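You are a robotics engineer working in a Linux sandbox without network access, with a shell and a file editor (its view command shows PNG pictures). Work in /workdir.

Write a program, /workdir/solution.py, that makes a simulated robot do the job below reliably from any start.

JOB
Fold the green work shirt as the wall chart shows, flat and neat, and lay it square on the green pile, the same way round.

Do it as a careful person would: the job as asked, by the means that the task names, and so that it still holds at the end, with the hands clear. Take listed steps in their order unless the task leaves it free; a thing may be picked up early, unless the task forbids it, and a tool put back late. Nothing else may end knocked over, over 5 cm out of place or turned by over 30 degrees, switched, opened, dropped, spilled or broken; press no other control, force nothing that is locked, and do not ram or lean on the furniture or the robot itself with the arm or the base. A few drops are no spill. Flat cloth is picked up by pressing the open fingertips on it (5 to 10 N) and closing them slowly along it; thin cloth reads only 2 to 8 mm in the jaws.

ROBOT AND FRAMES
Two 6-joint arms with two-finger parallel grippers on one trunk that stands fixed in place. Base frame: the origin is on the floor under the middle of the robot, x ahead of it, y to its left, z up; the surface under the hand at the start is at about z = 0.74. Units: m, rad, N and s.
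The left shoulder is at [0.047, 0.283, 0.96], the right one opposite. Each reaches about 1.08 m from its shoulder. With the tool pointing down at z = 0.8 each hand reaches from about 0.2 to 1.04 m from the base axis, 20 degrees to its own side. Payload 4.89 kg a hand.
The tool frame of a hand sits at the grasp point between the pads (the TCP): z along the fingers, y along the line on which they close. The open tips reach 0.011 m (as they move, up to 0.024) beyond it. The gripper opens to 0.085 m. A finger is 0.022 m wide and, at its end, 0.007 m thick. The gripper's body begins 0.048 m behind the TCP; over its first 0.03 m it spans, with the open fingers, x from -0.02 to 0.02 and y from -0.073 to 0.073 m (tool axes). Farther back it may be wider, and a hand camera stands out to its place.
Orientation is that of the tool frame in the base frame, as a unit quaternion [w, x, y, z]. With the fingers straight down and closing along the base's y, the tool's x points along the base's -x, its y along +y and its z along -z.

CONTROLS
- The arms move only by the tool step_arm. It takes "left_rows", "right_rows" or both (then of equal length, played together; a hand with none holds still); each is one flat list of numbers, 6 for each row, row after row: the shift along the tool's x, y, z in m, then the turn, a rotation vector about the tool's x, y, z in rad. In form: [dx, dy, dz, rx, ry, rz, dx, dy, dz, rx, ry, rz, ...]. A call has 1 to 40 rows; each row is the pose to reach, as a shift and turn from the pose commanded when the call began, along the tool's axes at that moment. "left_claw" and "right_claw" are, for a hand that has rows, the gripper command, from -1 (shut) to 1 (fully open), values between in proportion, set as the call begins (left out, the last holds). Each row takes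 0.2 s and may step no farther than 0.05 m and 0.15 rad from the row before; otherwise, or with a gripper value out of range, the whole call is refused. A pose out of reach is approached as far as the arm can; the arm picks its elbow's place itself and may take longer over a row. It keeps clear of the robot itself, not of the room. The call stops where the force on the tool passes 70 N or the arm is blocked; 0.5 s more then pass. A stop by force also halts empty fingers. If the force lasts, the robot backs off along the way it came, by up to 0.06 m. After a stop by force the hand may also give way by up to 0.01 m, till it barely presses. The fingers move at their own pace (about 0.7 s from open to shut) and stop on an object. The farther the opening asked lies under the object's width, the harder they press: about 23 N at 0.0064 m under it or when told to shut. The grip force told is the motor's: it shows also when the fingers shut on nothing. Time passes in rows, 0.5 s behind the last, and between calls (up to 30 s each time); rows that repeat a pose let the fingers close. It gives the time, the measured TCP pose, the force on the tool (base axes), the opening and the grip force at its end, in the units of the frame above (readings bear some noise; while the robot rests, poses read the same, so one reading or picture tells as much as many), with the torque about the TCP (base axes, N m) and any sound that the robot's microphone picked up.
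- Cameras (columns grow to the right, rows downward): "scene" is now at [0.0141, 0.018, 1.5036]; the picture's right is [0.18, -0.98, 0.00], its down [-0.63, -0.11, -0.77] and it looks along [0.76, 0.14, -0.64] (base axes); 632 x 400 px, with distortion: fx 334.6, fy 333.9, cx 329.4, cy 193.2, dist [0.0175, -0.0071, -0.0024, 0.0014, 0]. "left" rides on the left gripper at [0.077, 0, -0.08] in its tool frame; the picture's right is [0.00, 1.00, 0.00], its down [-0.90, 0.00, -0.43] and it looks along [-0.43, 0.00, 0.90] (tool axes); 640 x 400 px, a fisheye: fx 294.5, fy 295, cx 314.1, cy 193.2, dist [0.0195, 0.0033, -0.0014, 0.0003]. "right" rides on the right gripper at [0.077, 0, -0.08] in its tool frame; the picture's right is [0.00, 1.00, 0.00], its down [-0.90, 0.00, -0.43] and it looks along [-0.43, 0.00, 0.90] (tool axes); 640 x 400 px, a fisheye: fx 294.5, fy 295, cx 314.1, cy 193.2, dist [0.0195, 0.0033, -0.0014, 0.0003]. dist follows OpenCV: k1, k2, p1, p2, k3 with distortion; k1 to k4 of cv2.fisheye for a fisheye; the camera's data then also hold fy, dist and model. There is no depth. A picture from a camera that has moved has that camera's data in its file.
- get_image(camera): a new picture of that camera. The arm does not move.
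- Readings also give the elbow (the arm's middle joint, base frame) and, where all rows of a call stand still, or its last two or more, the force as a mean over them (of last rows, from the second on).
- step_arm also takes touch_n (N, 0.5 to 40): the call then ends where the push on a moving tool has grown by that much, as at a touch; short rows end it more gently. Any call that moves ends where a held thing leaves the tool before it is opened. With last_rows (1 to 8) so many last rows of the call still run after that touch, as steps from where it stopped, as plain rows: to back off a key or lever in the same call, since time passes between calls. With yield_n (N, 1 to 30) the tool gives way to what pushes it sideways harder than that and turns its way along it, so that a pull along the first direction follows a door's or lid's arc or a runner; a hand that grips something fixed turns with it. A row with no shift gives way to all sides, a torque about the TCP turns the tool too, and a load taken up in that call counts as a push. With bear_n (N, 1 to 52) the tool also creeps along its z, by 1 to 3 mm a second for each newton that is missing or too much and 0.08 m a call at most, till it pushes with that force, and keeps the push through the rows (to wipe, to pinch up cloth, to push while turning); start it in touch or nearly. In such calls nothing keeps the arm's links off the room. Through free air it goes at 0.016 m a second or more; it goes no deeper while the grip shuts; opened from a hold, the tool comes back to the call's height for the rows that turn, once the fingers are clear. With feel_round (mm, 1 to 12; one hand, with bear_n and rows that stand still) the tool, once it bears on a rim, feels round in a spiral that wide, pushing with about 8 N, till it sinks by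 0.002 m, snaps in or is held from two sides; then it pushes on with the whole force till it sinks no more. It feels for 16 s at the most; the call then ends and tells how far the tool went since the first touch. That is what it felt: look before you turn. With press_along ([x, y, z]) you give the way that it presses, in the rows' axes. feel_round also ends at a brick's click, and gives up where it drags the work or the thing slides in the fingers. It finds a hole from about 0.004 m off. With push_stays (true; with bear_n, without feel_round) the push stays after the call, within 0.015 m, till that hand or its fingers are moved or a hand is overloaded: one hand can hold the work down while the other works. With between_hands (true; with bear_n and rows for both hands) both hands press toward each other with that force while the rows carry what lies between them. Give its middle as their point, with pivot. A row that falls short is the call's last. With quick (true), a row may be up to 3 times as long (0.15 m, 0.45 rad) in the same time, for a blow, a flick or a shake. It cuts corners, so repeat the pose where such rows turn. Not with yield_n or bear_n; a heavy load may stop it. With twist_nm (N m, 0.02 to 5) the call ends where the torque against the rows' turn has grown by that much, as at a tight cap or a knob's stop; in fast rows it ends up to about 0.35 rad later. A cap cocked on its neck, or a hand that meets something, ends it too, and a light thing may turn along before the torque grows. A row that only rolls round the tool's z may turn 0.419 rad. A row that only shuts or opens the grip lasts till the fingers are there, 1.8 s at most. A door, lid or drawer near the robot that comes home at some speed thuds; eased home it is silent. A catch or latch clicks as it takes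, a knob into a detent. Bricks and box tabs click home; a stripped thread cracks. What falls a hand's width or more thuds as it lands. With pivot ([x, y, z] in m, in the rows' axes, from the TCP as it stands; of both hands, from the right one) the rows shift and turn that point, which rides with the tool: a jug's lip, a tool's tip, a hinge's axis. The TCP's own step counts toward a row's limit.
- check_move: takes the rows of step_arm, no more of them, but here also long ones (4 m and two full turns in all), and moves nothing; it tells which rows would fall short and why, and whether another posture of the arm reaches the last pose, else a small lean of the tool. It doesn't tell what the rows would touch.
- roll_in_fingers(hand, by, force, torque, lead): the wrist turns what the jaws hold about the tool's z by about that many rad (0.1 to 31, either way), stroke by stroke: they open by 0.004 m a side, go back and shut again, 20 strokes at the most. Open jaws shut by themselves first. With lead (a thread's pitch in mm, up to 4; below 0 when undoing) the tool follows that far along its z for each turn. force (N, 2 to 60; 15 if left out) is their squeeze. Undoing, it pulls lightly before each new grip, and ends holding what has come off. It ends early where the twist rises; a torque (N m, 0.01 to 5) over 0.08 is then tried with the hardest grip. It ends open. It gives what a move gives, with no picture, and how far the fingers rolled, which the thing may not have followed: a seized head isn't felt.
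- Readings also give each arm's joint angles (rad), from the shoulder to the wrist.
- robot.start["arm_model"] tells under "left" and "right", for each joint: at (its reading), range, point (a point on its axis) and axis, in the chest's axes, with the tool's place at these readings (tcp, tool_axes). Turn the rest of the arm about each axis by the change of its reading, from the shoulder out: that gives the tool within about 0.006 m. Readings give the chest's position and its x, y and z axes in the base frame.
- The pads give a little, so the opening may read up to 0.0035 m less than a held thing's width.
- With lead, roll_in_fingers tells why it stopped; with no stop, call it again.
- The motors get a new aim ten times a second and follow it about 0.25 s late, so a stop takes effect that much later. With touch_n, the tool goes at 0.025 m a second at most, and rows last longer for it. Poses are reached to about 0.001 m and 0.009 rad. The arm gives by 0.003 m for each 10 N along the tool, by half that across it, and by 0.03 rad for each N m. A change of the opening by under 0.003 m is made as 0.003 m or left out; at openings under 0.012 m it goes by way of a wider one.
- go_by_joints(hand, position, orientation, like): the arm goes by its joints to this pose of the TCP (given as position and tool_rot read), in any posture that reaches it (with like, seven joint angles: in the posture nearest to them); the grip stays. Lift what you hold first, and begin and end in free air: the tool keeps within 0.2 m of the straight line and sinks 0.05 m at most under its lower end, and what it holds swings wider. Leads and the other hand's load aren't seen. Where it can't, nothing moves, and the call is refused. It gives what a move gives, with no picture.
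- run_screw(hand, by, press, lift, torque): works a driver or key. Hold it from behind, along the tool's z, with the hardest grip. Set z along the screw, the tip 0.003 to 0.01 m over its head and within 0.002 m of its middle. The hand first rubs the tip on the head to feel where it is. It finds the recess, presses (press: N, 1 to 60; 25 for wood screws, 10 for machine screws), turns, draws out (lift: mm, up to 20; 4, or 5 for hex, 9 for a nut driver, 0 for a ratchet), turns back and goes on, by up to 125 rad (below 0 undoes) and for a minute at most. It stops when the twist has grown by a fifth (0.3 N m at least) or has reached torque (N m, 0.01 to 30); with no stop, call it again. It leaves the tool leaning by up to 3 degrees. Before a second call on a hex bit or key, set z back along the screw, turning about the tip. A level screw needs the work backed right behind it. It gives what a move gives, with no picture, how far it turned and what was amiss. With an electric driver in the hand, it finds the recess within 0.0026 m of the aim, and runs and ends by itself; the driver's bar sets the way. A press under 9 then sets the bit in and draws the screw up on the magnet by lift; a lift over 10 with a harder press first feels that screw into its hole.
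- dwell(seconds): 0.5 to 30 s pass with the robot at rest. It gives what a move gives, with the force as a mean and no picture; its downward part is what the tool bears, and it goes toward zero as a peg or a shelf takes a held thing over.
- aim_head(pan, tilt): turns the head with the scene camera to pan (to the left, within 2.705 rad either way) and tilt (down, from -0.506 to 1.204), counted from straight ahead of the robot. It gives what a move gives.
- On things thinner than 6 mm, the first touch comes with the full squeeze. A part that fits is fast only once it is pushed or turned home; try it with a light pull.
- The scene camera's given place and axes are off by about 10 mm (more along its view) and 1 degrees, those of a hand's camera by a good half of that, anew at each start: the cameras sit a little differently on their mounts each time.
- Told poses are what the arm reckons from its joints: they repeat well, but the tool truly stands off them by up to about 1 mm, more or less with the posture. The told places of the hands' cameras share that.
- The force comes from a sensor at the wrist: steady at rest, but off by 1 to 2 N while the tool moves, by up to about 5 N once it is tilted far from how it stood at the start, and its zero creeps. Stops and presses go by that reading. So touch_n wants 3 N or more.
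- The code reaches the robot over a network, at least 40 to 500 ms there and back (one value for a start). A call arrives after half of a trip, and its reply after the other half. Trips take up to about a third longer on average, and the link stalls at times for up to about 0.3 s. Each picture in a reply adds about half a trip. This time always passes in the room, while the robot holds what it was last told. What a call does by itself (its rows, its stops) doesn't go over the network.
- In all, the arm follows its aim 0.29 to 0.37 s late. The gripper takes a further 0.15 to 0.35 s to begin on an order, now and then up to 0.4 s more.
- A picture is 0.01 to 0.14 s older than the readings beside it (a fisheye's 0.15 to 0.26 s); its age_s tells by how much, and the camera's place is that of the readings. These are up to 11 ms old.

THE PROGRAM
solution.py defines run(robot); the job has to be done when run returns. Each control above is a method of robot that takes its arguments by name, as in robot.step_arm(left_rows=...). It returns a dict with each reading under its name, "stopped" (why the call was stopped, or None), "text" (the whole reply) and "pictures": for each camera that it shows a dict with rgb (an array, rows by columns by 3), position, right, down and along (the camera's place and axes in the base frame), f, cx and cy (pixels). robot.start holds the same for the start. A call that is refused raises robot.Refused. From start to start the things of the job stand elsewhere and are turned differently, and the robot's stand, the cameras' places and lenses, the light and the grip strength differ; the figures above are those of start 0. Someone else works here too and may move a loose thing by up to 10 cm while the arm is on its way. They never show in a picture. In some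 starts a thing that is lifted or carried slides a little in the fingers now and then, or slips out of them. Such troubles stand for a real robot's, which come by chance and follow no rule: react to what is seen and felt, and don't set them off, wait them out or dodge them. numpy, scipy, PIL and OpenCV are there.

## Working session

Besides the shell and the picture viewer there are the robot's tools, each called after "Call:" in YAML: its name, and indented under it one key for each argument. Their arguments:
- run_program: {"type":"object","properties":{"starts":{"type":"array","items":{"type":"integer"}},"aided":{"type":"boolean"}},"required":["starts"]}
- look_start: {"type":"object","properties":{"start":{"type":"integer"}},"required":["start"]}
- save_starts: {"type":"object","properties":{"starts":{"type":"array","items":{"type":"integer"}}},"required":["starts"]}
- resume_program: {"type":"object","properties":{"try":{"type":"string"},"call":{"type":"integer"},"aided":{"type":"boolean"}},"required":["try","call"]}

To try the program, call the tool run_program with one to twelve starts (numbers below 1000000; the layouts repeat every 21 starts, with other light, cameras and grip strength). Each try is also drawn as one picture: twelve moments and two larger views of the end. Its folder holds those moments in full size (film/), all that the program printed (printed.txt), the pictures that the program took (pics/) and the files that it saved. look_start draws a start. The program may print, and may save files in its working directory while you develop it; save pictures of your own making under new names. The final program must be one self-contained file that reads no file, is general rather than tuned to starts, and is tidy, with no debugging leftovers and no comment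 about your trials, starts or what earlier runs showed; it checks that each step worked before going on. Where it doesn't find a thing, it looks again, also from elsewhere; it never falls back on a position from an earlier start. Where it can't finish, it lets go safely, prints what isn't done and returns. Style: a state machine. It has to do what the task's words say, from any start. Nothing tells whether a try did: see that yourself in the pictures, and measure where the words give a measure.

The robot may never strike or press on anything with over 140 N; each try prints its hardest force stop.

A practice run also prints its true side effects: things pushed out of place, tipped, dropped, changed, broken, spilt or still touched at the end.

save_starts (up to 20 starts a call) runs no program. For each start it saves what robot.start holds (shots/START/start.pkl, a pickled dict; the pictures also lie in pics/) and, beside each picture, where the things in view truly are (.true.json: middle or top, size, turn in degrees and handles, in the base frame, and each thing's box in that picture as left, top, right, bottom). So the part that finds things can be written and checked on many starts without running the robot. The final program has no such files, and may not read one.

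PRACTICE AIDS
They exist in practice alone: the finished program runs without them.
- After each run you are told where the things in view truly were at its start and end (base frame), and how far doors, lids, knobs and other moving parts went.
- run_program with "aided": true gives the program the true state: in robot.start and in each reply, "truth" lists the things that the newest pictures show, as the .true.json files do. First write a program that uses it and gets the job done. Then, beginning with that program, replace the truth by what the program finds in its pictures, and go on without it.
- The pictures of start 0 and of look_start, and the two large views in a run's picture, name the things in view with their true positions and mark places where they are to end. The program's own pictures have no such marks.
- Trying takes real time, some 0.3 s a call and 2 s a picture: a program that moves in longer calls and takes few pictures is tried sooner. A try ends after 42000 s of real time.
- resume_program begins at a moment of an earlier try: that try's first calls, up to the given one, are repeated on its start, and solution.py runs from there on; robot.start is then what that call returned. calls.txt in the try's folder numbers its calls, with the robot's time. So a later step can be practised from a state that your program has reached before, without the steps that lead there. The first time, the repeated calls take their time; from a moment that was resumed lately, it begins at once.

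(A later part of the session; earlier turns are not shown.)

```bash
cd /workdir && cat src/s4_states.py
```

```text
# ---------------------------------------------------------------- ways of the hands

QUARTER = np.pi / 2
CORNER_INSET, EDGE_INSET = 0.021, 0.018
LAY_SPEED = 0.25
NEAREST_X = 0.27
GYRATION = 0.125


def vantage(hand, target, height=0.42):
    """An aim from which the hand's camera has a place in the middle of its clear field."""
    base = arm_base(hand)[:2]
    place = base + unit(target - base) * np.clip(span(hand, target), 0.4, 0.76)
    ahead, aside = np.arctan((target - place + [0.077, 0.0]) / (height + 0.1))
    return Aim(above(place, height), 0.0, (ahead - 0.21, aside / 2))


def spot(point, inward, inset, height=0.003, near=0.0):
    """A pinch at an inset from a tip or an edge, closing across the way into the cloth."""
    return Aim(above(point + inset * inward, height), near + wrap(angle_of(inward) - near))


class Hold:
    """Both hands on one edge of the cloth. Its angle is the way from the right hand to the left one."""

    def __init__(self, room, width, left_twist, right_twist):
        self.room, self.width, self.twist = room, width, {LEFT: left_twist, RIGHT: right_twist}

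    def at(self, middle, height, angle=QUARTER, lean=(0.0, 0.0)):
        places = {hand: middle + SIDE[hand] * self.width / 2 * heading(angle) for hand in HANDS}
        return {hand: Aim(above(place, max(height, self.room.ground(place) + 0.022)), angle + self.twist[hand], lean)
                for hand, place in places.items()}

    def lay(self, start, end, length, angle=QUARTER, floor=0.0, lean=0.0):
        """Stops that lay a sheet of this length from under start to end; slack stays near its far end."""
        way, travel = unit(end - start), norm(end - start)
        return [self.at(start, floor + length + 0.035, angle),
                self.at(start + 0.07 * way, floor + length - 0.05, angle),
                self.at(end - 0.45 * travel * way, floor + 0.03 + 0.42 * min(travel, length), angle),
                self.at(end - 0.06 * way, floor + 0.055, angle, -0.7 * lean * way),
                self.at(end, floor + 0.022, angle, -lean * way)]


def fold_arc(room, grip, way, travel, end_height, steps=6):
    """Aims that carry a pinched edge over a fold, a given distance along a way."""
    aims = []
    for angle in np.linspace(0, np.pi, steps + 1)[1:]:
        place = grip.position[:2] + way * travel / 2 * (1 - np.cos(angle))
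        height = max(room.ground(place) + end_height, 0.4 * travel * np.sin(angle))
        aims.append(Aim(above(place, height), grip.yaw, -0.6 * way * (angle / np.pi) ** 2))
    return aims


def as_stops(paths):
    return [dict(zip(paths, aims)) for aims in zip(*paths.values())]


def pulled(box, corner, shift):
    """Where a flat thing ends up that is pulled over the ground by one point."""
    arm, middle, angle = box.local(corner), box.middle, box.angle
    for step in range(1, 21):
        r = arm[0] * heading(angle) + arm[1] * left_of(heading(angle))
        angle += left_of(r) @ shift / 20 / (GYRATION ** 2 + r @ r)
        middle = corner + shift * step / 20 - arm[0] * heading(angle) - arm[1] * left_of(heading(angle))
    return Box(middle, angle, box.length, box.width)


def offset(box, goal):
    """The greatest distance of a box's corner from its place in the goal, along either edge."""
    placed = Box(goal.middle, goal.angle, box.length, box.width)
    return float(abs(goal.local(box.corners()) - goal.local(placed.corners())).max())


def next_pull(box, goal):
    """The first of at most two pulls at corners that bring a box to its goal: (corner's signs, shift)."""
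    wanted = np.r_[box.local(goal.middle), 0.16 * wrap(goal.angle - box.angle)]
    half = vec(box.length, box.width) / 2 - 0.02
    corners = [vec(a, b) for a in (-1, 1) for b in (-1, 1)]
    plans = []
    for chosen in [*itertools.combinations(corners, 1), *itertools.combinations(corners, 2)]:
        forces = [(signs, unit(signs * share)) for signs in chosen for share in ((1, 0.1), (0.1, 1))]
        spins = [left_of(signs * half) @ force / GYRATION ** 2 for signs, force in forces]
        effects = np.array([[*force, 0.16 * spin] for (_, force), spin in zip(forces, spins)]).T
        amounts, miss = nnls(effects, wanted)
        shifts = np.array([amount * (force + spin * left_of(signs * half))
                           for amount, (signs, force), spin in zip(amounts, forces, spins)]).reshape(-1, 2, 2).sum(1)
        lengths = np.linalg.norm(shifts, axis=1)
        plans.append((miss + 0.15 * lengths.sum() + 0.005 * len(chosen), chosen[lengths.argmax()], shifts[lengths.argmax()]))
    _, signs, shift = min(plans, key=lambda plan: plan[0])
    return signs, shift[0] * box.along + shift[1] * box.across


# ---------------------------------------------------------------- the job

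class Job:
    """The state machine. Each state is a method that returns the next one, or None when all is done."""

    def __init__(self, robot):
        self.robot, self.room, self.eyes = robot, Room(), Eyes(robot)
        self.arms = Arms(robot, self.room)
        self.shirt_at, self.packet, self.gear_at = None, None, None
        self.corner_first, self.pulls = True, 0

    def run(self):
        state, failures = self.survey, 0
        while state:
            try:
                state = state()
            except (Trouble, Unlike, self.robot.Refused) as problem:
                print(f'{state.__name__}: {problem}')
                failures += 1
                if failures > MOST_FAILURES or self.arms.state['time'] > MOST_TIME or self.room.pile is None:
                    print('Not done: the shirt does not lie folded and square on the pile.')
                    return self.give_up()
                state = self.recovery(state, problem)
        print('The shirt lies folded on the pile.')

    # -- helpers

    def look(self, targets):
        """Views of a place by each of these hands, which first let go of what they hold."""
        stop = {hand: vantage(hand, vec(*target)) for hand, target in targets.items()}
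        if any(hand in self.arms.shut or self.arms.height(hand) < 0.15 for hand in stop):
            self.arms.let_go(list(stop), [stop])
        else:
            self.arms.half_turns.update(dict.fromkeys(stop, 0.0))
            self.arms.move([stop], rest=2, opening=PINCH_OPENING)
        return [self.eyes.view(hand) for hand in stop]

    def inspect(self, place, stagger=0.0):
        """The shirt's shape around a place, seen by both hands."""
        views = self.look({LEFT: place + [-stagger, 0.17], RIGHT: place + [stagger, -0.17]})
        shape = Shape(views, self.room)
        self.shirt_at = shape.middle
        return shape

    def middle_of_strip(self):
        room = self.room
        return vec(max(room.front + 0.3, 0.55), np.clip(-0.06, room.right + 0.17, room.left - 0.3))

    def hem_hold(self, width=0.42):
        return Hold(self.room, width, -0.75 * np.pi, -0.25 * np.pi)

    # -- states

    def survey(self):
        """Calibrate the hand cameras and find the table, the pile and the shirt."""
        room, views = self.room, [self.eyes.first[hand] for hand in HANDS]
        for aside in (0.0, -0.08, 0.08):
            for stop in ({LEFT: Aim((0.46, 0.24 + aside, 1.16), 0.0, (-0.22, 0.0)),
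                          RIGHT: Aim((0.52, -0.3 + aside, 1.18), 0.0, (-0.05, -0.1))},
                         {LEFT: Aim((0.6, 0.2 + aside, 1.12), -1.5),
                          RIGHT: Aim((0.6, -0.26 + aside, 1.12), 1.5, (0.0, -0.15))}):
                self.arms.move([stop], rest=3)
                views += [self.eyes.view(hand) for hand in HANDS]
            if calibrate(views, self.eyes.mounts) and find_room(views, room):
                room.pile = find_pile(views, cells((room.front, room.wall), (room.back, 0.3)))
            if room.pile:
                break
        else:
            raise Unlike('the pile is not in sight')
        room.right = float(room.pile.corners()[:, 1].max())
        find_clutter(views, room)
        self.shirt_at = Shape(views, room).middle
        self.robot.aim_head(pan=angle_of(self.middle_of_strip()), tilt=0.62)
        return self.take_heap

    def half_fold_way(self):
        """Where the left hand starts and ends laying the shirt away from the robot."""
        y = min(self.room.left - 0.09, 0.25)
        end = min(max(self.room.front + 0.08, 0.36) + 0.47, farthest_x(LEFT, y, 1.0))
        return vec(end - 0.47, y), vec(end, y)

    def half_fold_hold(self):
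        hold = Hold(self.room, 0.46, -1.1 * np.pi, 0.0)
        return hold, hold.at(self.half_fold_way()[0] + [0.1, -0.27], 0.54)

    def take_heap(self):
        """The right hand takes the chest by its print, and the left hand the corner farthest from it."""
        shape = self.inspect(self.shirt_at + [0.04, 0.0], stagger=0.07)
        gear = shape.find_print(0.025)
        if gear is None:
            return self.toss
        tip, inward = shape.tip(lambda points: np.linalg.norm(points - gear.middle, axis=1), 0.03)
        away = unit(gear.middle - tip)
        rim = shape.tip(lambda points: points @ away)[0] - gear.middle
        chest = gear.middle + (rim / 2 if norm(rim) < 0.08 else 0.0)
        spots = {LEFT: spot(tip, inward, 0.009, 0.006, near=-1.0),
                 RIGHT: spot(chest, -away, 0.0, min(gear.height, 0.01), near=2.0)}
        _, hang = self.half_fold_hold()
        later = [hang, self.hem_hold().at(self.middle_of_strip(), 0.7)]
        direct, self.corner_first = self.corner_first, False
        if not direct or self.arms.choose_half_turns([spots, hang])[1] > 0.01:
            self.arms.move([{LEFT: vantage(LEFT, self.half_fold_way()[0] + [0.1, 0.15])}])
            self.arms.pinch({RIGHT: spots[RIGHT]}, [{RIGHT: hang[RIGHT]}])
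            return self.take_tail
        self.arms.pinch(spots, [later[0], {LEFT: later[1][LEFT], RIGHT: hang[RIGHT]}])
        return self.lay_half_folded

    def take_tail(self):
        """Hung by its chest, the shirt's lowest point is a hem corner: lay it down and take it."""
        arms, place = self.arms, self.middle_of_strip() + [0.0, 0.12]
        arms.move([{RIGHT: arms.here(RIGHT).shifted(0, 0, 0.15)}, {RIGHT: Aim(above(place, 0.68), QUARTER)}], 0.4, rest=2)
        arms.move([{RIGHT: Aim(above(place + [0, -aside], height), QUARTER)}
                   for aside, height in ((0.0, 0.6), (0.36, 0.32))], LAY_SPEED)
        shape = Shape(self.look({LEFT: place + [0.0, 0.08]}), self.room)
        tip, inward = shape.tip(lambda points: points[:, 1])
        arms.pinch({LEFT: spot(tip, inward, 0.014, 0.005, near=-QUARTER)},
                   [self.half_fold_hold()[1], self.hem_hold().at(self.middle_of_strip(), 0.7)])
        return self.lay_half_folded

    def lay_half_folded(self):
        """Stretched from chest to hem corner the shirt hangs doubled, its other hem corner lowest."""
        arms, (hold, hang), (start, end) = self.arms, self.half_fold_hold(), self.half_fold_way()
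        low = min(arms.height(hand) for hand in HANDS)
        arms.move([{hand: arms.here(hand).shifted(0, 0, max(low + 0.15 - arms.height(hand), 0)) for hand in HANDS},
                   hang], 0.4, rest=2)
        hold.width = arms.stretch(0.62) - 0.005
        if hold.width < 0.45:
            raise Unlike('the left hand holds no hem corner')
        aside = vec(0.0, -hold.width / 2)
        arms.move(hold.lay(start + aside, end + aside, 0.43), LAY_SPEED)
        return self.take_second_corner

    def take_second_corner(self):
        arms, held = self.arms, self.arms.place(LEFT)
        shape = Shape(self.look({RIGHT: held + [-0.3, -0.25]}), self.room)
        tip, inward = shape.tip(lambda points: points @ heading(0.9 * np.pi))
        if not 0.28 < norm(tip - held) < 0.55:
            raise Unlike('the second hem corner has not come out')
        arms.pinch({RIGHT: spot(tip, inward, CORNER_INSET)}, [self.hem_hold().at(self.middle_of_strip(), 0.7)])
        return self.hang_by_hem

    def hang_by_hem(self):
        """Hung by both hem corners the shirt falls open; it is then laid chest up, hem toward the robot."""
        arms, room, hold, middle = self.arms, self.room, self.hem_hold(), self.middle_of_strip()
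        line = arms.place(LEFT) - arms.place(RIGHT)
        between = (arms.place(LEFT) + arms.place(RIGHT)) / 2
        hold.width = min(hold.width, norm(line))
        lifted = hold.at((between + middle) / 2, 0.45, (angle_of(line) + QUARTER) / 2)
        hold.width = 0.42
        arms.move([{hand: arms.here(hand).shifted(0, 0, 0.15) for hand in HANDS}, lifted, hold.at(middle, 0.76)], 0.4, rest=2)
        hold.width = arms.stretch(0.5)
        if not 0.37 < hold.width < 0.49:
            raise Unlike('the hands do not hold the two hem corners')
        if self.chest_faces_robot():
            raise Unlike('the chest faces the robot')
        y = middle[1]
        start = min(*(farthest_x(hand, y + SIDE[hand] * hold.width / 2, 0.97) for hand in HANDS), room.back - 0.05)
        end = max(room.front + 0.035, NEAREST_X)
        stops = hold.lay(vec(start, y), vec(end, y), COLLAR_AT)
        arms.move(stops[:1], 0.35)
        arms.move(stops[1:], LAY_SPEED)
        self.shirt_at = vec(start - COLLAR_AT / 2, y)
        return self.take_fold_line_at_hem

    def chest_faces_robot(self):
        view, top = self.eyes.view('scene'), (self.arms.position[LEFT] + self.arms.position[RIGHT]) / 2
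        window = cells((-0.1, -PRINT_AT - 0.12), (0.1, -PRINT_AT + 0.08), 0.005)
        points = (top + np.dstack([0 * window[..., 0], window])).astype('f4')
        return opened(cv2.remap(view.kinds, *view.pixels(points), cv2.INTER_NEAREST) == PALE, 1).mean() > 0.04

    def take_fold_line_at_hem(self):
        """The left hand moves from its corner to where the first side fold meets the hem."""
        arms, corner, held = self.arms, self.arms.place(LEFT), self.arms.place(RIGHT)
        shape = Shape(self.look({LEFT: corner + [0.14, 0.0]}), self.room)
        left = unit(corner - held)
        up = -left_of(left)
        side = np.median(shape.profile(held, up, left, 0.02, 0.12)[:, 1]) if shape.free.any() else 0.0
        side = side if 0.41 < side < 0.49 else 0.455
        place = held + left * side * (HALF_HEM + FOLDED_WIDTH / 2 - 0.002) / (2 * HALF_HEM)
        hem = shape.profile(place, left, -up, -0.02, 0.021)
        if len(hem):
            place = place - up * np.clip(np.median(hem[:, 1]), -0.04, 0.04)
        place[0] = max(place[0], self.room.front + 0.015 - EDGE_INSET)
        hold = self.fold_line_hold()
        arms.pinch({LEFT: spot(place, up, EDGE_INSET)}, [{LEFT: hold.at(self.fold_line_way()[1], 0.05)[LEFT]}])
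        goal = min(self.shirt_at[0] - COLLAR_AT / 2, farthest_x(RIGHT, place[1], 0.98) - SHOULDER_AT)
        drag = arms.place(LEFT)[0] - max(goal, NEAREST_X)
        if drag > 0.015:
            arms.move([{hand: Aim(above(arms.place(hand) - [share * drag, 0.0], 0.035), arms.here(hand).yaw)
                        for hand in HANDS} for share in (0.1, 1.0)], LAY_SPEED)
        return self.take_fold_line_at_shoulder

    def fold_line_hold(self):
        return Hold(self.room, 0.56, -np.pi, 0.0)

    def fold_line_way(self, width=0.6):
        """Where the hands' middle starts and ends laying the shirt sideways, hem to the left."""
        room, y = self.room, self.room.left - 0.05
        end = max(room.front + 0.045, 0.37)
        start = min(end + 0.54, farthest_x(LEFT, y, 1.02), room.back - 0.05)
        return vec(start, y - width / 2), vec(end, y - width / 2)

    def take_fold_line_at_shoulder(self):
        arms, hem = self.arms, self.arms.place(LEFT)
        shape = Shape(self.look({RIGHT: hem + [0.5, -0.14]}), self.room)
        gear = shape.find_print(CLOTH_HEIGHT)
        if gear is None:
            raise Unlike('the chest does not show')
        up = heading(angle_of(gear.middle - hem) + np.arcsin(min(FOLDED_WIDTH / 2 / norm(gear.middle - hem), 1)))
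        line = gear.middle + left_of(up) * FOLDED_WIDTH / 2
        shoulder = shape.profile(line, left_of(up), up, -0.01, 0.011)
        if not len(shoulder) or not 0.05 < np.median(shoulder[:, 1]) < 0.21:
            raise Unlike('the shoulder does not lie open')
        grip = spot(line + up * np.median(shoulder[:, 1]), -up, EDGE_INSET, near=np.pi)
        hold = self.fold_line_hold()
        arms.pinch({RIGHT: grip}, [hold.at(place, height) for place, height in zip(self.fold_line_way(), (0.5, 0.03))])
        return self.lay_face_down

    def lay_face_down(self):
        """Hung by the fold line and laid chest down, the first side comes to lie folded in."""
        arms, hold = self.arms, self.fold_line_hold()
        line = arms.place(LEFT) - arms.place(RIGHT)
        between, angle = (arms.place(LEFT) + arms.place(RIGHT)) / 2, np.pi + wrap(angle_of(line) - np.pi)
        hold.width = min(norm(line) - 0.01, 0.57)
        goal = vec(self.middle_of_strip()[0] + 0.08, self.fold_line_way()[0][1] - 0.01)
        arms.move([hold.at(between + (goal - between) * share, height, angle + (QUARTER - angle) * share)
                   for share, height in ((0.0, 0.12), (0.25, 0.4), (0.6, 0.58), (1.0, 0.6))], 0.4, rest=2)
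        hold.width = arms.stretch(0.66)
        if not 0.5 < hold.width < 0.65:
            raise Unlike('the hands do not hold the fold line')
        start, end = self.fold_line_way(hold.width)
        stops = hold.lay(start, end, 0.51, lean=0.45)
        arms.move(stops[:1], 0.35)
        arms.move(stops[1:], LAY_SPEED)
        self.shirt_at = end + [0.24, 0.0]
        return self.fold_second_side

    def measure_from_hem(self, shape):
        """For a shirt with its hem to the left: the near hem corner and the ways to the collar and across."""
        corner = shape.tip(lambda points: points @ vec(-1.0, 1.0))[0]
        point, up = shape.edge(corner, vec(0.0, -1.0), vec(-1.0, 0.0), 0.05, 0.5)
        across = left_of(up)
        hem = shape.profile(point, across, -up, 0.03, 0.25)
        if len(hem) < 6:
            raise Unlike('the hem is not in sight')
        return point - up * np.median(hem[:, 1]), up, across

    def fold_second_side(self):
        """The far hem corner and the far sleeve are carried over toward the robot."""
        shape = self.inspect(self.shirt_at)
        origin, up, across = self.measure_from_hem(shape)
        corner = shape.tip(lambda points: points @ (across - up))
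        sleeve = shape.tip(lambda points: points @ (across + 0.25 * up))
        if shape.find_print(CLOTH_HEIGHT) or not (0.33 < (corner[0] - origin) @ across < 0.43
                                                  and 0.41 < (sleeve[0] - origin) @ across < 0.56):
            raise Unlike('the shirt does not lie face down with one side in')
        grips = {LEFT: spot(*corner, CORNER_INSET), RIGHT: spot(*sleeve, CORNER_INSET)}
        stops = as_stops({hand: fold_arc(self.room, grip, -across,
                                         2 * ((grip.position[:2] - origin) @ across - FOLDED_WIDTH) - 0.012, 0.024)
                          for hand, grip in grips.items()})
        self.arms.pinch(grips, stops[2::3])
        self.arms.move(stops, LAY_SPEED)
        self.shirt_at = origin + up * COLLAR_AT / 2 + across * FOLDED_WIDTH / 2
        return self.fold_hem_up

    def fold_hem_up(self):
        """Both hem corners are carried over to the shoulders."""
        arms, shape = self.arms, self.inspect(self.shirt_at)
        origin, up, across = self.measure_from_hem(shape)
        widths = shape.profile(origin, up, across, 0.03, 0.58)[:, 1]
        if len(widths) < 20 or np.percentile(abs(widths - FOLDED_WIDTH), 90) > 0.035:
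            raise Unlike('the sides are not folded to width')
        corners = [spot(shape.tip(lambda points: points @ (sign * across - up))[0], unit(up - sign * across), CORNER_INSET, 0.005)
                   for sign in (-1, 1)]
        hem_end = 2 * (COLLAR_AT - FOLDED_LENGTH)
        plans = []
        for grips in (dict(zip(HANDS, corners)), dict(zip(HANDS, corners[::-1]))):
            paths = {hand: fold_arc(self.room, grip, up, hem_end - 2 * (grip.position[:2] - origin) @ up - 0.02, 0.035)
                     for hand, grip in grips.items()}
            drag = max(0.0, *(span(hand, path[-1].position) - 1.03 for hand, path in paths.items())) * 1.15
            if drag:
                paths = {hand: [grips[hand].shifted(*(-up * (drag + 0.02)), 0.07 + 0.55 * drag)]
                         + [aim.shifted(*(-up * drag), 0) for aim in path[1:]] for hand, path in paths.items()}
            stops = as_stops(paths)
            plans.append((arms.choose_half_turns([grips, *stops[2::3]])[0] + 5 * drag, grips, stops, drag))
        _, grips, stops, drag = min(plans, key=lambda plan: plan[0])
        arms.pinch(grips, stops[2::3])
        arms.move([{hand: arms.here(hand).shifted(0, 0, 0.05) for hand in HANDS}, *stops], LAY_SPEED)
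        self.shirt_at = origin + up * (COLLAR_AT - FOLDED_LENGTH / 2 - drag) + across * FOLDED_WIDTH / 2
        return self.turn_over

    def landing(self, packet):
        """The place nearest to the pile where both hands can lay the packet, so that one pull finishes."""
        pile, options = self.room.pile, []
        goal = Box(pile.middle, pile.angle, packet.length, packet.width)
        corner = goal.at(goal.length / 2 - 0.02, 0.02 - goal.width / 2)
        for bearing in np.arange(0.65, 1.6, 0.15):
            for length in [0.0, *np.arange(0.03, 0.6, 0.015)]:
                box = pulled(goal, corner, -length * heading(pile.angle - bearing))
                grips = [box.at(along, box.width / 2 - 0.02) for along in (box.length / 2 + 0.01, 0.02 - box.length / 2)]
                if max(span(LEFT, grip) for grip in grips) < 1.055 and box.corners()[:, 0].min() > self.room.front - 0.01:
                    options.append((length + 0.15 * abs(box.angle - goal.angle), box))
                    break
        if not options:
            raise Unlike('the pile is out of reach')
        return min(options, key=lambda option: option[0])[1]

    def turn_over(self):
        """Lifted by its folded edge, the packet is laid on the pile chest up, collar first."""
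        arms, room = self.arms, self.room
        views = self.look({LEFT: self.shirt_at + [0.0, 0.12],
                           RIGHT: (self.shirt_at + [0.0, -0.25] + room.pile.middle) / 2})
        self.find_pile_again(views)
        shape = Shape(views, room)
        corner = shape.tip(lambda points: points @ vec(-1.0, 1.0))[0]
        point, across = shape.edge(corner, vec(1.0, 0.0), vec(0.0, 1.0), 0.03, 0.25)
        up = -left_of(across)
        sides = [shape.profile(point, up, sign * across, 0.03, 0.2)[:, 1] for sign in (-1, 1)]
        if min(len(side) for side in sides) < 5:
            raise Unlike('the packet is not in sight')
        near, far = -np.median(sides[0]), np.median(sides[1])
        if abs(far - near - FOLDED_WIDTH) > 0.035:
            raise Unlike('the packet is not of the right width')
        grips = {LEFT: spot(point + across * near, unit(up + across), 0.027, 0.01, near=-QUARTER),
                 RIGHT: spot(point + across * far, unit(up - across), 0.027, 0.01, near=-QUARTER)}
        line = grips[LEFT].position - grips[RIGHT].position
        between, angle = (grips[LEFT].position + grips[RIGHT].position)[:2] / 2, np.pi + wrap(angle_of(line) - np.pi)
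        hold = Hold(room, norm(line) + 0.008, grips[LEFT].yaw - angle, grips[RIGHT].yaw - angle)
        box = self.landing(Box(point, 0.0, FOLDED_LENGTH, far - near))
        start, end = box.at(box.length / 2 + 0.01, 0.0), box.at(0.016 - box.length / 2, 0.0)
        floor = room.ground(box.middle, 0.1)
        down = hold.lay(start, end, box.length - 0.015, box.angle + QUARTER, floor, lean=0.35)
        over = between + up * 0.2
        lift = [hold.at(between + up * 0.03, 0.12, angle), hold.at(over, 0.44, angle),
                hold.at((over + start) / 2, 0.45, (angle + box.angle + QUARTER) / 2), down[0]]
        arms.pinch(grips, [lift[1], down[0], down[-1]], opening=0.058)
        arms.move(lift, 0.3, rest=2)
        arms.move(down[1:], 0.2)
        self.packet, self.gear_at, self.pulls = box, None, 0
        return self.square_up

    def find_pile_again(self, views):
        """The pile may have been moved; keep the newer sight of it if it is a clear one."""
        old = self.room.pile
        pile = find_pile(views, cells(old.middle - 0.25, old.middle + 0.25))
        if pile:
            if norm(pile.gear.middle - old.gear.middle) < 0.015:
                pile.middle, pile.length = old.middle + pile.gear.middle - old.gear.middle, old.length
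                pile = Box(pile.middle, old.angle + pile.gear.angle_near(old.gear.spin) - old.gear.spin,
                           old.length, old.width, pile.gear)
            self.room.pile = pile

    def square_up(self):
        """Find the packet by its print and pull it by its corners till it lies square on the pile."""
        arms, room, box = self.arms, self.room, self.packet
        views = self.look({LEFT: box.middle + [-0.05, 0.3], RIGHT: box.middle})
        expected = box.at(box.length / 2 - (COLLAR_AT - PRINT_AT), 0.0)
        gear = find_print(views, cells(expected - 0.18, expected + 0.18), room.ground(box.middle) + 0.015,
                          lambda middle: norm(middle - expected) < 0.1)
        if gear is None or gear.spin is None:
            raise Unlike('the chest does not lie flat on top')
        angle = gear.angle_near(box.angle + PRINT_SPIN) - PRINT_SPIN
        if self.gear_at is None:
            held = box.at(-box.length / 2, 0.0) - gear.middle
            self.gear_at = vec(held @ heading(angle), held @ left_of(heading(angle)))
        length = COLLAR_AT - PRINT_AT - self.gear_at[0]
        middle = Box(gear.middle, angle, 0, 0).at(self.gear_at[0] + length / 2, self.gear_at[1])
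        box = self.packet = Box(middle, angle, length, box.width)
        if offset(box, room.pile) < 0.012:
            return None
        if self.pulls >= MOST_PULLS:
            raise Unlike('the packet does not come square')
        self.pulls += 1
        signs, shift = next_pull(box, room.pile)
        corner = box.at(signs[0] * (length / 2 - (COLLAR_AT - SHOULDER_AT) * (signs[0] > 0)), signs[1] * box.width / 2)
        inward = -unit(signs[0] * box.along + signs[1] * box.across)
        grip = spot(corner, inward, 0.028, room.ground(corner + 0.028 * inward, 0.0) + 0.01)
        self.packet = pulled(box, grip.position[:2], shift)
        places = [grip.position[:2] + (shift + 0.004 * unit(shift)) * share for share in np.linspace(0, 1, 5)]
        stops = [{RIGHT: Aim(above(place, room.ground(place, 0.06) + 0.026),
                             grip.yaw + (self.packet.angle - angle) * share / 4)} for share, place in enumerate(places)]
        arms.move([{LEFT: vantage(LEFT, box.middle + [-0.1, 0.5])}])
        arms.pinch({RIGHT: grip}, stops[-1:], opening=0.058)
        arms.move(stops, 0.12)
        return self.square_up

    # -- when something goes wrong

    def toss(self):
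        raise Unlike('the print does not show')

    def recovery(self, state, problem):
        return self.take_heap

    def give_up(self):
        pass


MOST_FAILURES, MOST_TIME, MOST_PULLS, PRINT_SPIN = 0, 300, 3, 0.0


def run(robot):
    Job(robot).run()
```

```bash
cd /workdir && cat src/s2_vision.py
```

```text
# ---------------------------------------------------------------- seeing

CELL = 0.0025
UNSEEN, BARE, GREEN, PALE, THING = range(5)
CLOTH_HEIGHT = 0.005


def cells(low, high, cell=CELL):
    """A grid of places on the table; the first index runs along x."""
    ranges = (np.arange(a, b, cell, dtype='f4') for a, b in zip(low, high))
    return np.stack(np.meshgrid(*ranges, indexing='ij'), -1)


def disc(radius):
    return cv2.getStructuringElement(cv2.MORPH_ELLIPSE, (2 * radius + 1, 2 * radius + 1))


def opened(mask, radius):
    return cv2.morphologyEx(mask.astype('u1'), cv2.MORPH_OPEN, disc(radius)) > 0


def closed(mask, radius):
    return cv2.morphologyEx(mask.astype('u1'), cv2.MORPH_CLOSE, disc(radius)) > 0


def grown(mask, radius):
    return cv2.dilate(mask.astype('u1'), disc(radius)) > 0


def blobs(mask, least):
    """The connected parts of a mask that have at least so many cells, the largest first."""
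    _, labels, stats, _ = cv2.connectedComponentsWithStats(mask.astype('u1'))
    sizes = stats[1:, cv2.CC_STAT_AREA]
    return [labels == 1 + i for i in np.argsort(-sizes) if sizes[i] >= least]


def border(mask):
    """The cells along the outer border of a mask's largest part, in order."""
    contours, _ = cv2.findContours(mask.astype('u1'), cv2.RETR_EXTERNAL, cv2.CHAIN_APPROX_NONE)
    return max(contours, key=cv2.contourArea)[:, 0]


def filled(mask):
    return cv2.fillPoly(np.zeros(mask.shape, 'u1'), [border(mask)], 1) > 0


class Box:
    """A rectangle on the table: its middle, the way its length points, its size, and any print on it."""

    def __init__(self, middle, angle, length, width, gear=None):
        self.middle, self.angle, self.length, self.width = np.asarray(middle, float), angle, length, width
        self.gear = gear
        self.along = heading(angle)
        self.across = left_of(self.along)

    def at(self, along, across):
        return self.middle + along * self.along + across * self.across

    def local(self, points):
        return (points - self.middle) @ np.array([self.along, self.across]).T

    def covers(self, points, margin=0.0):
        local = abs(self.local(points))
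        return (local[..., 0] < self.length / 2 + margin) & (local[..., 1] < self.width / 2 + margin)

    def corners(self):
        return np.array([self.at(a * self.length / 2, b * self.width / 2) for a in (-1, 1) for b in (-1, 1)])


class View:
    """A picture whose pixels are sorted into bare wood, green cloth and pale print."""

    def __init__(self, camera, picture, mount, wood=None):
        self.camera, self.picture = camera, picture
        self.remount(mount)
        red, green, blue = cv2.split(np.log(cv2.GaussianBlur(picture['rgb'], (0, 0), 0.8).astype('f4') + 2))
        self.light, tint = green, np.dstack([red - green, green - blue, green])
        if wood is None:
            samples = self.sample(tint, cells((0.5, -0.4), (0.9, 0.2), 0.01), 0.0).reshape(-1, 3)
            wood = np.median(samples[(samples[:, 0] > 0) & (samples[:, 2] > 4)], axis=0)
        self.wood = wood
        redder, yellower, lighter = cv2.split(tint - wood.astype('f4'))
        by_fingers = np.arange(len(green))[:, None] > picture['cy'] + 20
        self.kinds = np.select([(redder < -0.26) & (yellower > -0.25) & (green > 2.5),
                                (abs(redder - 0.035) < 0.105) & (abs(yellower - 0.03) < 0.25) & (lighter > -0.75),
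                                (redder < -0.07) & (yellower > -0.42) & (lighter > -0.35),
                                by_fingers & (lighter < -0.5)],
                               [GREEN, BARE, PALE, UNSEEN], THING).astype('u1')
        self.kinds[(self.kinds == PALE) & grown(opened(self.kinds == BARE, 1), 2)] = THING

    def pose(self, mount):
        """The camera's place and axes, given by how much it is shifted and turned on its mount."""
        axes = np.array([self.picture[name] for name in ('right', 'down', 'along')])
        return self.picture['position'] + mount[:3] @ axes, turn(mount[3:]) @ axes

    def remount(self, mount):
        self.place, self.axes = self.pose(mount)

    def pixels(self, points):
        lens, k = self.picture, np.asarray(self.picture['dist'], 'f4')
        x, y, z = np.moveaxis((points - self.place.astype('f4')) @ self.axes.T.astype('f4'), -1, 0)
        if lens['model'] == 'fisheye':
            r = np.sqrt(x * x + y * y) + 1e-9
            angle = np.arctan2(r, z)
            t, seen = angle * angle, angle < 1.05
            scale = angle * (1 + t * (k[0] + t * (k[1] + t * (k[2] + t * k[3])))) / r
            u, v = x * scale, y * scale
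        else:
            x, y = x / np.maximum(z, 1e-3), y / np.maximum(z, 1e-3)
            t = x * x + y * y
            scale, seen = 1 + t * (k[0] + t * (k[1] + t * k[4])), (z > 0) & (t < 2.2)
            u = x * scale + 2 * k[2] * x * y + k[3] * (t + 2 * x * x)
            v = y * scale + 2 * k[3] * x * y + k[2] * (t + 2 * y * y)
        return (np.where(seen, u * lens['f'] + lens['cx'], -9).astype('f4'),
                np.where(seen, v * lens['fy'] + lens['cy'], -9).astype('f4'))

    def sample(self, image, grid, height):
        """What an image of this view shows at a grid's places, at a height over the table."""
        u, v = self.pixels(np.dstack([grid, np.full(grid.shape[:2], TABLE + height, 'f4')]))
        return cv2.remap(image, u, v, cv2.INTER_NEAREST if image.dtype == np.uint8 else cv2.INTER_LINEAR)

    def lifted(self, points, height, to):
        """Where the lines of sight to points at one height pass another height."""
        over = self.place[2] - TABLE
        return self.place[:2] + (points - self.place[:2]) * ((over - to) / (over - height))

    def plan(self, grid, height):
        return self.sample(self.kinds, grid, height)


class Eyes:
    """Takes views, with what is known about each camera's mount and colour cast."""

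    def __init__(self, robot):
        self.robot = robot
        self.mounts = {camera: np.zeros(6) for camera in robot.start['pictures']}
        self.first = {camera: View(camera, picture, self.mounts[camera])
                      for camera, picture in robot.start['pictures'].items()}

    def view(self, camera):
        picture = self.robot.get_image(camera=camera)['pictures'][camera]
        return View(camera, picture, self.mounts[camera], self.first[camera].wood)


def grain(view, grid):
    """The wood's grain as a view shows it, and where it shows any."""
    steep = np.linalg.norm(grid - view.place[:2], axis=2) < 1.25 * (view.place[2] - TABLE)
    valid = (~grown(~closed(view.plan(grid, 0.0) == BARE, 1), 4) & steep).astype('f4')
    light = view.sample(view.light, grid, 0.0) * valid

    def mean(sigma):
        return cv2.GaussianBlur(light, (0, 0), sigma) / (cv2.GaussianBlur(valid, (0, 0), sigma) + 1e-6)
    return np.clip(mean(1.0) - mean(5.0), -0.03, 0.03) * valid, valid


def grain_matches(first, second, reach, half=24):
    """Patches of grain that two views share: (cell, shift in cells, weight matrix) for each."""
    (a, a_valid), (b, b_valid) = first, second
    shared = cv2.blur(a_valid * b_valid, (2 * half, 2 * half))
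    rim = half + reach
    for i, j in itertools.product(range(rim, a.shape[0] - rim, 28), range(rim, a.shape[1] - rim, 28)):
        if shared[i, j] < 0.85:
            continue
        score = cv2.matchTemplate(b[i - rim:i + rim, j - rim:j + rim], a[i - half:i + half, j - half:j + half],
                                  cv2.TM_CCOEFF_NORMED)
        p, q = np.unravel_index(score.argmax(), score.shape)
        if score[p, q] < 0.45 or min(p, q) < 1 or max(p, q) > 2 * reach - 1:
            continue
        s = score[p - 1:p + 2, q - 1:q + 2].astype(float)
        mixed = (s[0, 2] + s[2, 0] - s[0, 0] - s[2, 2]) / 4
        bend = np.array([[2 * s[1, 1] - s[0, 1] - s[2, 1], mixed], [mixed, 2 * s[1, 1] - s[1, 0] - s[1, 2]]])
        if np.linalg.eigvalsh(bend)[0] > 0.003:
            offset = np.linalg.solve(bend, [(s[2, 1] - s[0, 1]) / 2, (s[1, 2] - s[1, 0]) / 2])
            yield (i, j), vec(p, q) - reach + offset, np.linalg.cholesky(bend / (1.1 - s[1, 1])).T


def calibrate(views, mounts):
    """Find how the hand cameras really sit, so that all views agree about the wood's grain."""
    grid = cells((0.15, -0.9), (1.25, 0.65))
    spread = np.tile(np.repeat([0.004, 0.007], 3), 2)
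    for reach in (9, 4):
        grains = [grain(view, grid) for view in views]
        matches = [(m, n, grid[cell], grid[cell] + shift * CELL, weight)
                   for m, n in itertools.combinations(range(len(views)), 2)
                   for cell, shift, weight in grain_matches(grains[m], grains[n], reach)]
        if len(matches) < 10:
            return False
        m, n, here, there, weights = (np.array(column) for column in zip(*matches))
        rays = [np.array([views[v].axes @ (above(p, 0.0) - views[v].place) for v, p in zip(which, points)])
                for which, points in ((m, here), (n, there))]

        def misfit(guess):
            trial = dict(zip(HANDS, (guess * spread).reshape(2, 6)))
            places, axes = (np.array(column) for column in zip(*(v.pose(trial[v.camera]) for v in views)))
            hits = []
            for which, ray in zip((m, n), rays):
                way = np.einsum('ni,nij->nj', ray, axes[which])
                hits.append(places[which, :2] + way[:, :2] * (TABLE - places[which, 2:]) / way[:, 2:])
            return np.r_[np.einsum('nij,nj->ni', weights, (hits[0] - hits[1]) / CELL).ravel() * 2, guess * 0.5]
        guess = np.concatenate([mounts[hand] for hand in HANDS]) / spread
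        for loss in ('soft_l1', 'cauchy'):
            guess = least_squares(misfit, guess, loss=loss, max_nfev=25).x
        mounts.update(zip(HANDS, (guess * spread).reshape(2, 6)))
        for view in views:
            view.remount(mounts[view.camera])
    return True


def find_room(views, room):
    """Fill in the table's edges from where bare wood is seen."""
    grid = cells((0.05, -1.3), (1.45, 0.9), 0.005)
    bare = blobs(opened(np.any([view.plan(grid, 0.0) == BARE for view in views], axis=0), 1), 4000)
    if not bare:
        return False
    x, y = grid[:, 0, 0], grid[0, :, 1]
    rows, columns = x[bare[0].sum(1) > 50], y[bare[0].sum(0) > 12]
    room.front, room.back, room.wall = float(rows[0]), float(rows[-1]) - 0.01, float(columns[0]) + 0.02
    return True


def find_clutter(views, room):
    """Fill in where the other things on the table begin, left of the pile."""
    grid = cells((room.front + 0.025, room.right + 0.3), (room.front + 0.66, room.right + 1.1), 0.005)
    plans = np.array([view.plan(grid, 0.003) for view in views])
    bare = opened((plans == BARE).any(0), 1)
    cloth = grown(opened((plans == GREEN).any(0) & ~bare, 2), 6)
    things = blobs(opened(((plans >= PALE).sum(0) >= 2) & ~bare & ~cloth, 1), 10)
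    points = np.vstack([grid[thing] for thing in things] + [grid[-1, -1]])
    room.left = float(points[:, 1].min())
    room.tall = max(float(points[points[:, 0] > room.front + 0.42, 1].min()) - 0.02, room.left)


class Print:
    """The gear on a shirt's chest: its middle, its height, and its turn (to within a tooth) if it lies whole."""

    TEETH, AREA = 12, 0.0085

    def __init__(self, middle, height, spin):
        self.middle, self.height, self.spin = middle, height, spin

    def angle_near(self, angle):
        return angle + wrap(self.spin - angle, 2 * np.pi / self.TEETH)


def prints_in(view, grid, height, allowed):
    """Pale patches amid green in one view: (merit, middle, gear phase or None) for each."""
    plan = view.plan(grid, height)
    found = []
    for patch in blobs(closed(opened(plan == PALE, 1), 3), 40)[:8]:
        shape = filled(patch)
        middle, area = grid[shape].mean(0), shape.sum() * CELL ** 2
        amid = (plan[grown(shape, 5) & ~grown(shape, 2)] == GREEN).mean()
        if area < 1.6 * Print.AREA and amid > 0.3 and allowed(middle):
            spokes = grid[grown(shape, 2) & (plan == PALE)] - middle
            phase = np.exp(1j * Print.TEETH * np.arctan2(spokes[:, 1], spokes[:, 0])).mean()
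            whole = amid > 0.9 and area > 0.65 * Print.AREA and abs(phase) > 0.03
            found.append((area * amid ** 2 * (1 + 3 * whole), middle, phase if whole else None))
    return found


def find_print(views, grid, height, allowed=lambda middle: True):
    """The best print on a grid, located by all the views that show it; None if there is none."""
    seen = [(max(found, key=lambda f: f[0]), view) for view in views
            for found in [prints_in(view, grid, height, allowed)] if found]
    if not seen:
        return None
    (top, anchor, phase), _ = max(seen, key=lambda s: s[0][0])
    seen = [(f, view) for f, view in seen if f[0] > 0.3 * top and norm(f[1] - anchor) < 0.1]
    weights = np.array([f[0] / top for f, _ in seen])[:, None]

    def sightings(at):
        return np.array([view.lifted(f[1], height, at) for f, view in seen])

    def middle(at):
        return (weights * sightings(at)).sum(0) / weights.sum()
    doubt = 0.012 if phase is None else 0.002
    at = min(np.arange(0.004, 0.15, 0.002),
             key=lambda h: (weights * (sightings(h) - middle(h)) ** 2).sum() / doubt ** 2 + ((h - height) / 0.02) ** 2)
    spin = None if phase is None else np.angle(sum(f[2] for f, _ in seen if f[2] is not None)) / Print.TEETH
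    return Print(middle(at), float(at), spin)


def footprint(views, grid, height):
    """Where a flat green thing of this height stands: no view sees wood at its foot or at its top."""
    plans = np.array([view.plan(grid, at) for view in views for at in (0.004, height - 0.004)])
    return opened((plans == GREEN).any(0) & ~(plans == BARE).any(0), 2)


def find_pile(views, grid):
    """The pile's top shirt as a box whose length points to the collar, with its print; None if unseen."""
    gear = find_print(views, grid, 0.04)
    if gear is None or gear.spin is None:
        return None
    grid = cells(gear.middle - 0.3, gear.middle + 0.3)
    stands = footprint(views, grid, gear.height) | (np.linalg.norm(grid - gear.middle, axis=2) < 0.09)

    def fit(angle):
        inside = Box(gear.middle, angle, 0.28, FOLDED_WIDTH - 0.015).covers(grid)
        beside = Box(gear.middle, angle, 0.28, FOLDED_WIDTH + 0.06).covers(grid) & ~inside
        return stands[inside].sum() - stands[beside].sum()
    angles = np.arange(-0.7, 0.7, 0.02)
    angle = float(angles[cv2.GaussianBlur(np.array([fit(a) for a in angles], float), (0, 0), 2).argmax()])
    box = Box(gear.middle, angle, 0.5, 0.2)
    near, far = np.percentile(box.local(grid[stands & box.covers(grid)])[:, 0], [0.5, 99.8])
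    pile = Box(box.at((near + far) / 2, 0.0), angle, far - near, FOLDED_WIDTH, gear)
    return pile if abs(pile.length - FOLDED_LENGTH) < 0.05 else None


class Shape:
    """The shirt's outline on the table, merged from several views, without what the pile covers or hides."""

    def __init__(self, views, room):
        pile, grid = room.pile, cells((room.front - 0.02, room.wall), (room.back, room.left + 0.25))
        plans = np.array([view.plan(grid, CLOTH_HEIGHT) for view in views])
        bare, on_pile = (plans == BARE).any(0), pile.covers(grid, 0.025)
        for plan, view in zip(plans, views):
            plan[on_pile | pile.covers(view.lifted(grid, CLOTH_HEIGHT, pile.gear.height), 0.015)] = UNSEEN
        green = opened((plans == GREEN).any(0) & ~bare, 1)
        pale = (plans == PALE).any(0) & ~bare & grown(green, 12) & (grid[..., 1] < room.left - 0.01)
        parts = blobs(opened(closed(green | pale, 2) & ~bare, 1), 1500)
        if not parts:
            raise Unlike('the shirt is not in sight')
        mask = filled(max(parts, key=lambda part: (part & green).sum()))
        columns, rows = border(mask).T
        self.views, self.grid, self.mask, self.points = views, grid, mask, grid[mask].astype(float)
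        self.outline, self.free = grid[rows, columns].astype(float), grown(bare, 4)[rows, columns]
        self.middle, self.area = self.points.mean(0), len(self.points) * CELL ** 2

    def covers(self, point):
        i, j = np.round((point - self.grid[0, 0]) / CELL).astype(int)
        return 0 <= i < self.mask.shape[0] and 0 <= j < self.mask.shape[1] and bool(self.mask[i, j])

    def find_print(self, height):
        grid = cells(self.points.min(0) - 0.08, self.points.max(0) + 0.08)
        return find_print(self.views, grid, height,
                          lambda middle: np.linalg.norm(self.points - middle, axis=1).min() < 0.02)

    def tip(self, score, reach=0.05):
        """The free outline point where a score is highest, and the way into the cloth from there."""
        values = np.where(self.free, score(self.outline), -np.inf)
        if not np.isfinite(values.max()):
            raise Unlike('no free edge of the shirt is in sight')
        best = self.outline[values.argmax()]
        point = self.outline[(values > values.max() - 0.003) & (np.linalg.norm(self.outline - best, axis=1) < 0.03)].mean(0)
        return point, unit(self.points[np.linalg.norm(self.points - point, axis=1) < reach].mean(0) - point)

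    def profile(self, origin, along, outward, low, high):
        """How far the cloth reaches outward from a line, centimetre by centimetre along it."""
        t, r = (self.outline - origin) @ along, (self.outline - origin) @ outward
        rows = []
        for at in np.arange(low, high, 0.01):
            near = np.flatnonzero(abs(t - at) < 0.005)
            if len(near) and self.free[near[r[near].argmax()]]:
                rows.append((at, r[near].max() + CELL / 2))
        return np.array(rows).reshape(-1, 2)

    def edge(self, origin, along, outward, low, high):
        """The straight line that fits such a profile: (its point abreast of the origin, its direction)."""
        t, r = self.profile(origin, along, outward, low, high).T
        if len(t) < 6:
            raise Unlike('an edge of the shirt is not in sight')
        i, j = np.triu_indices(len(t), len(t) // 3)
        slope = np.median((r[j] - r[i]) / (t[j] - t[i]))
        return origin + outward * np.median(r - slope * t), unit(along + slope * outward)
```

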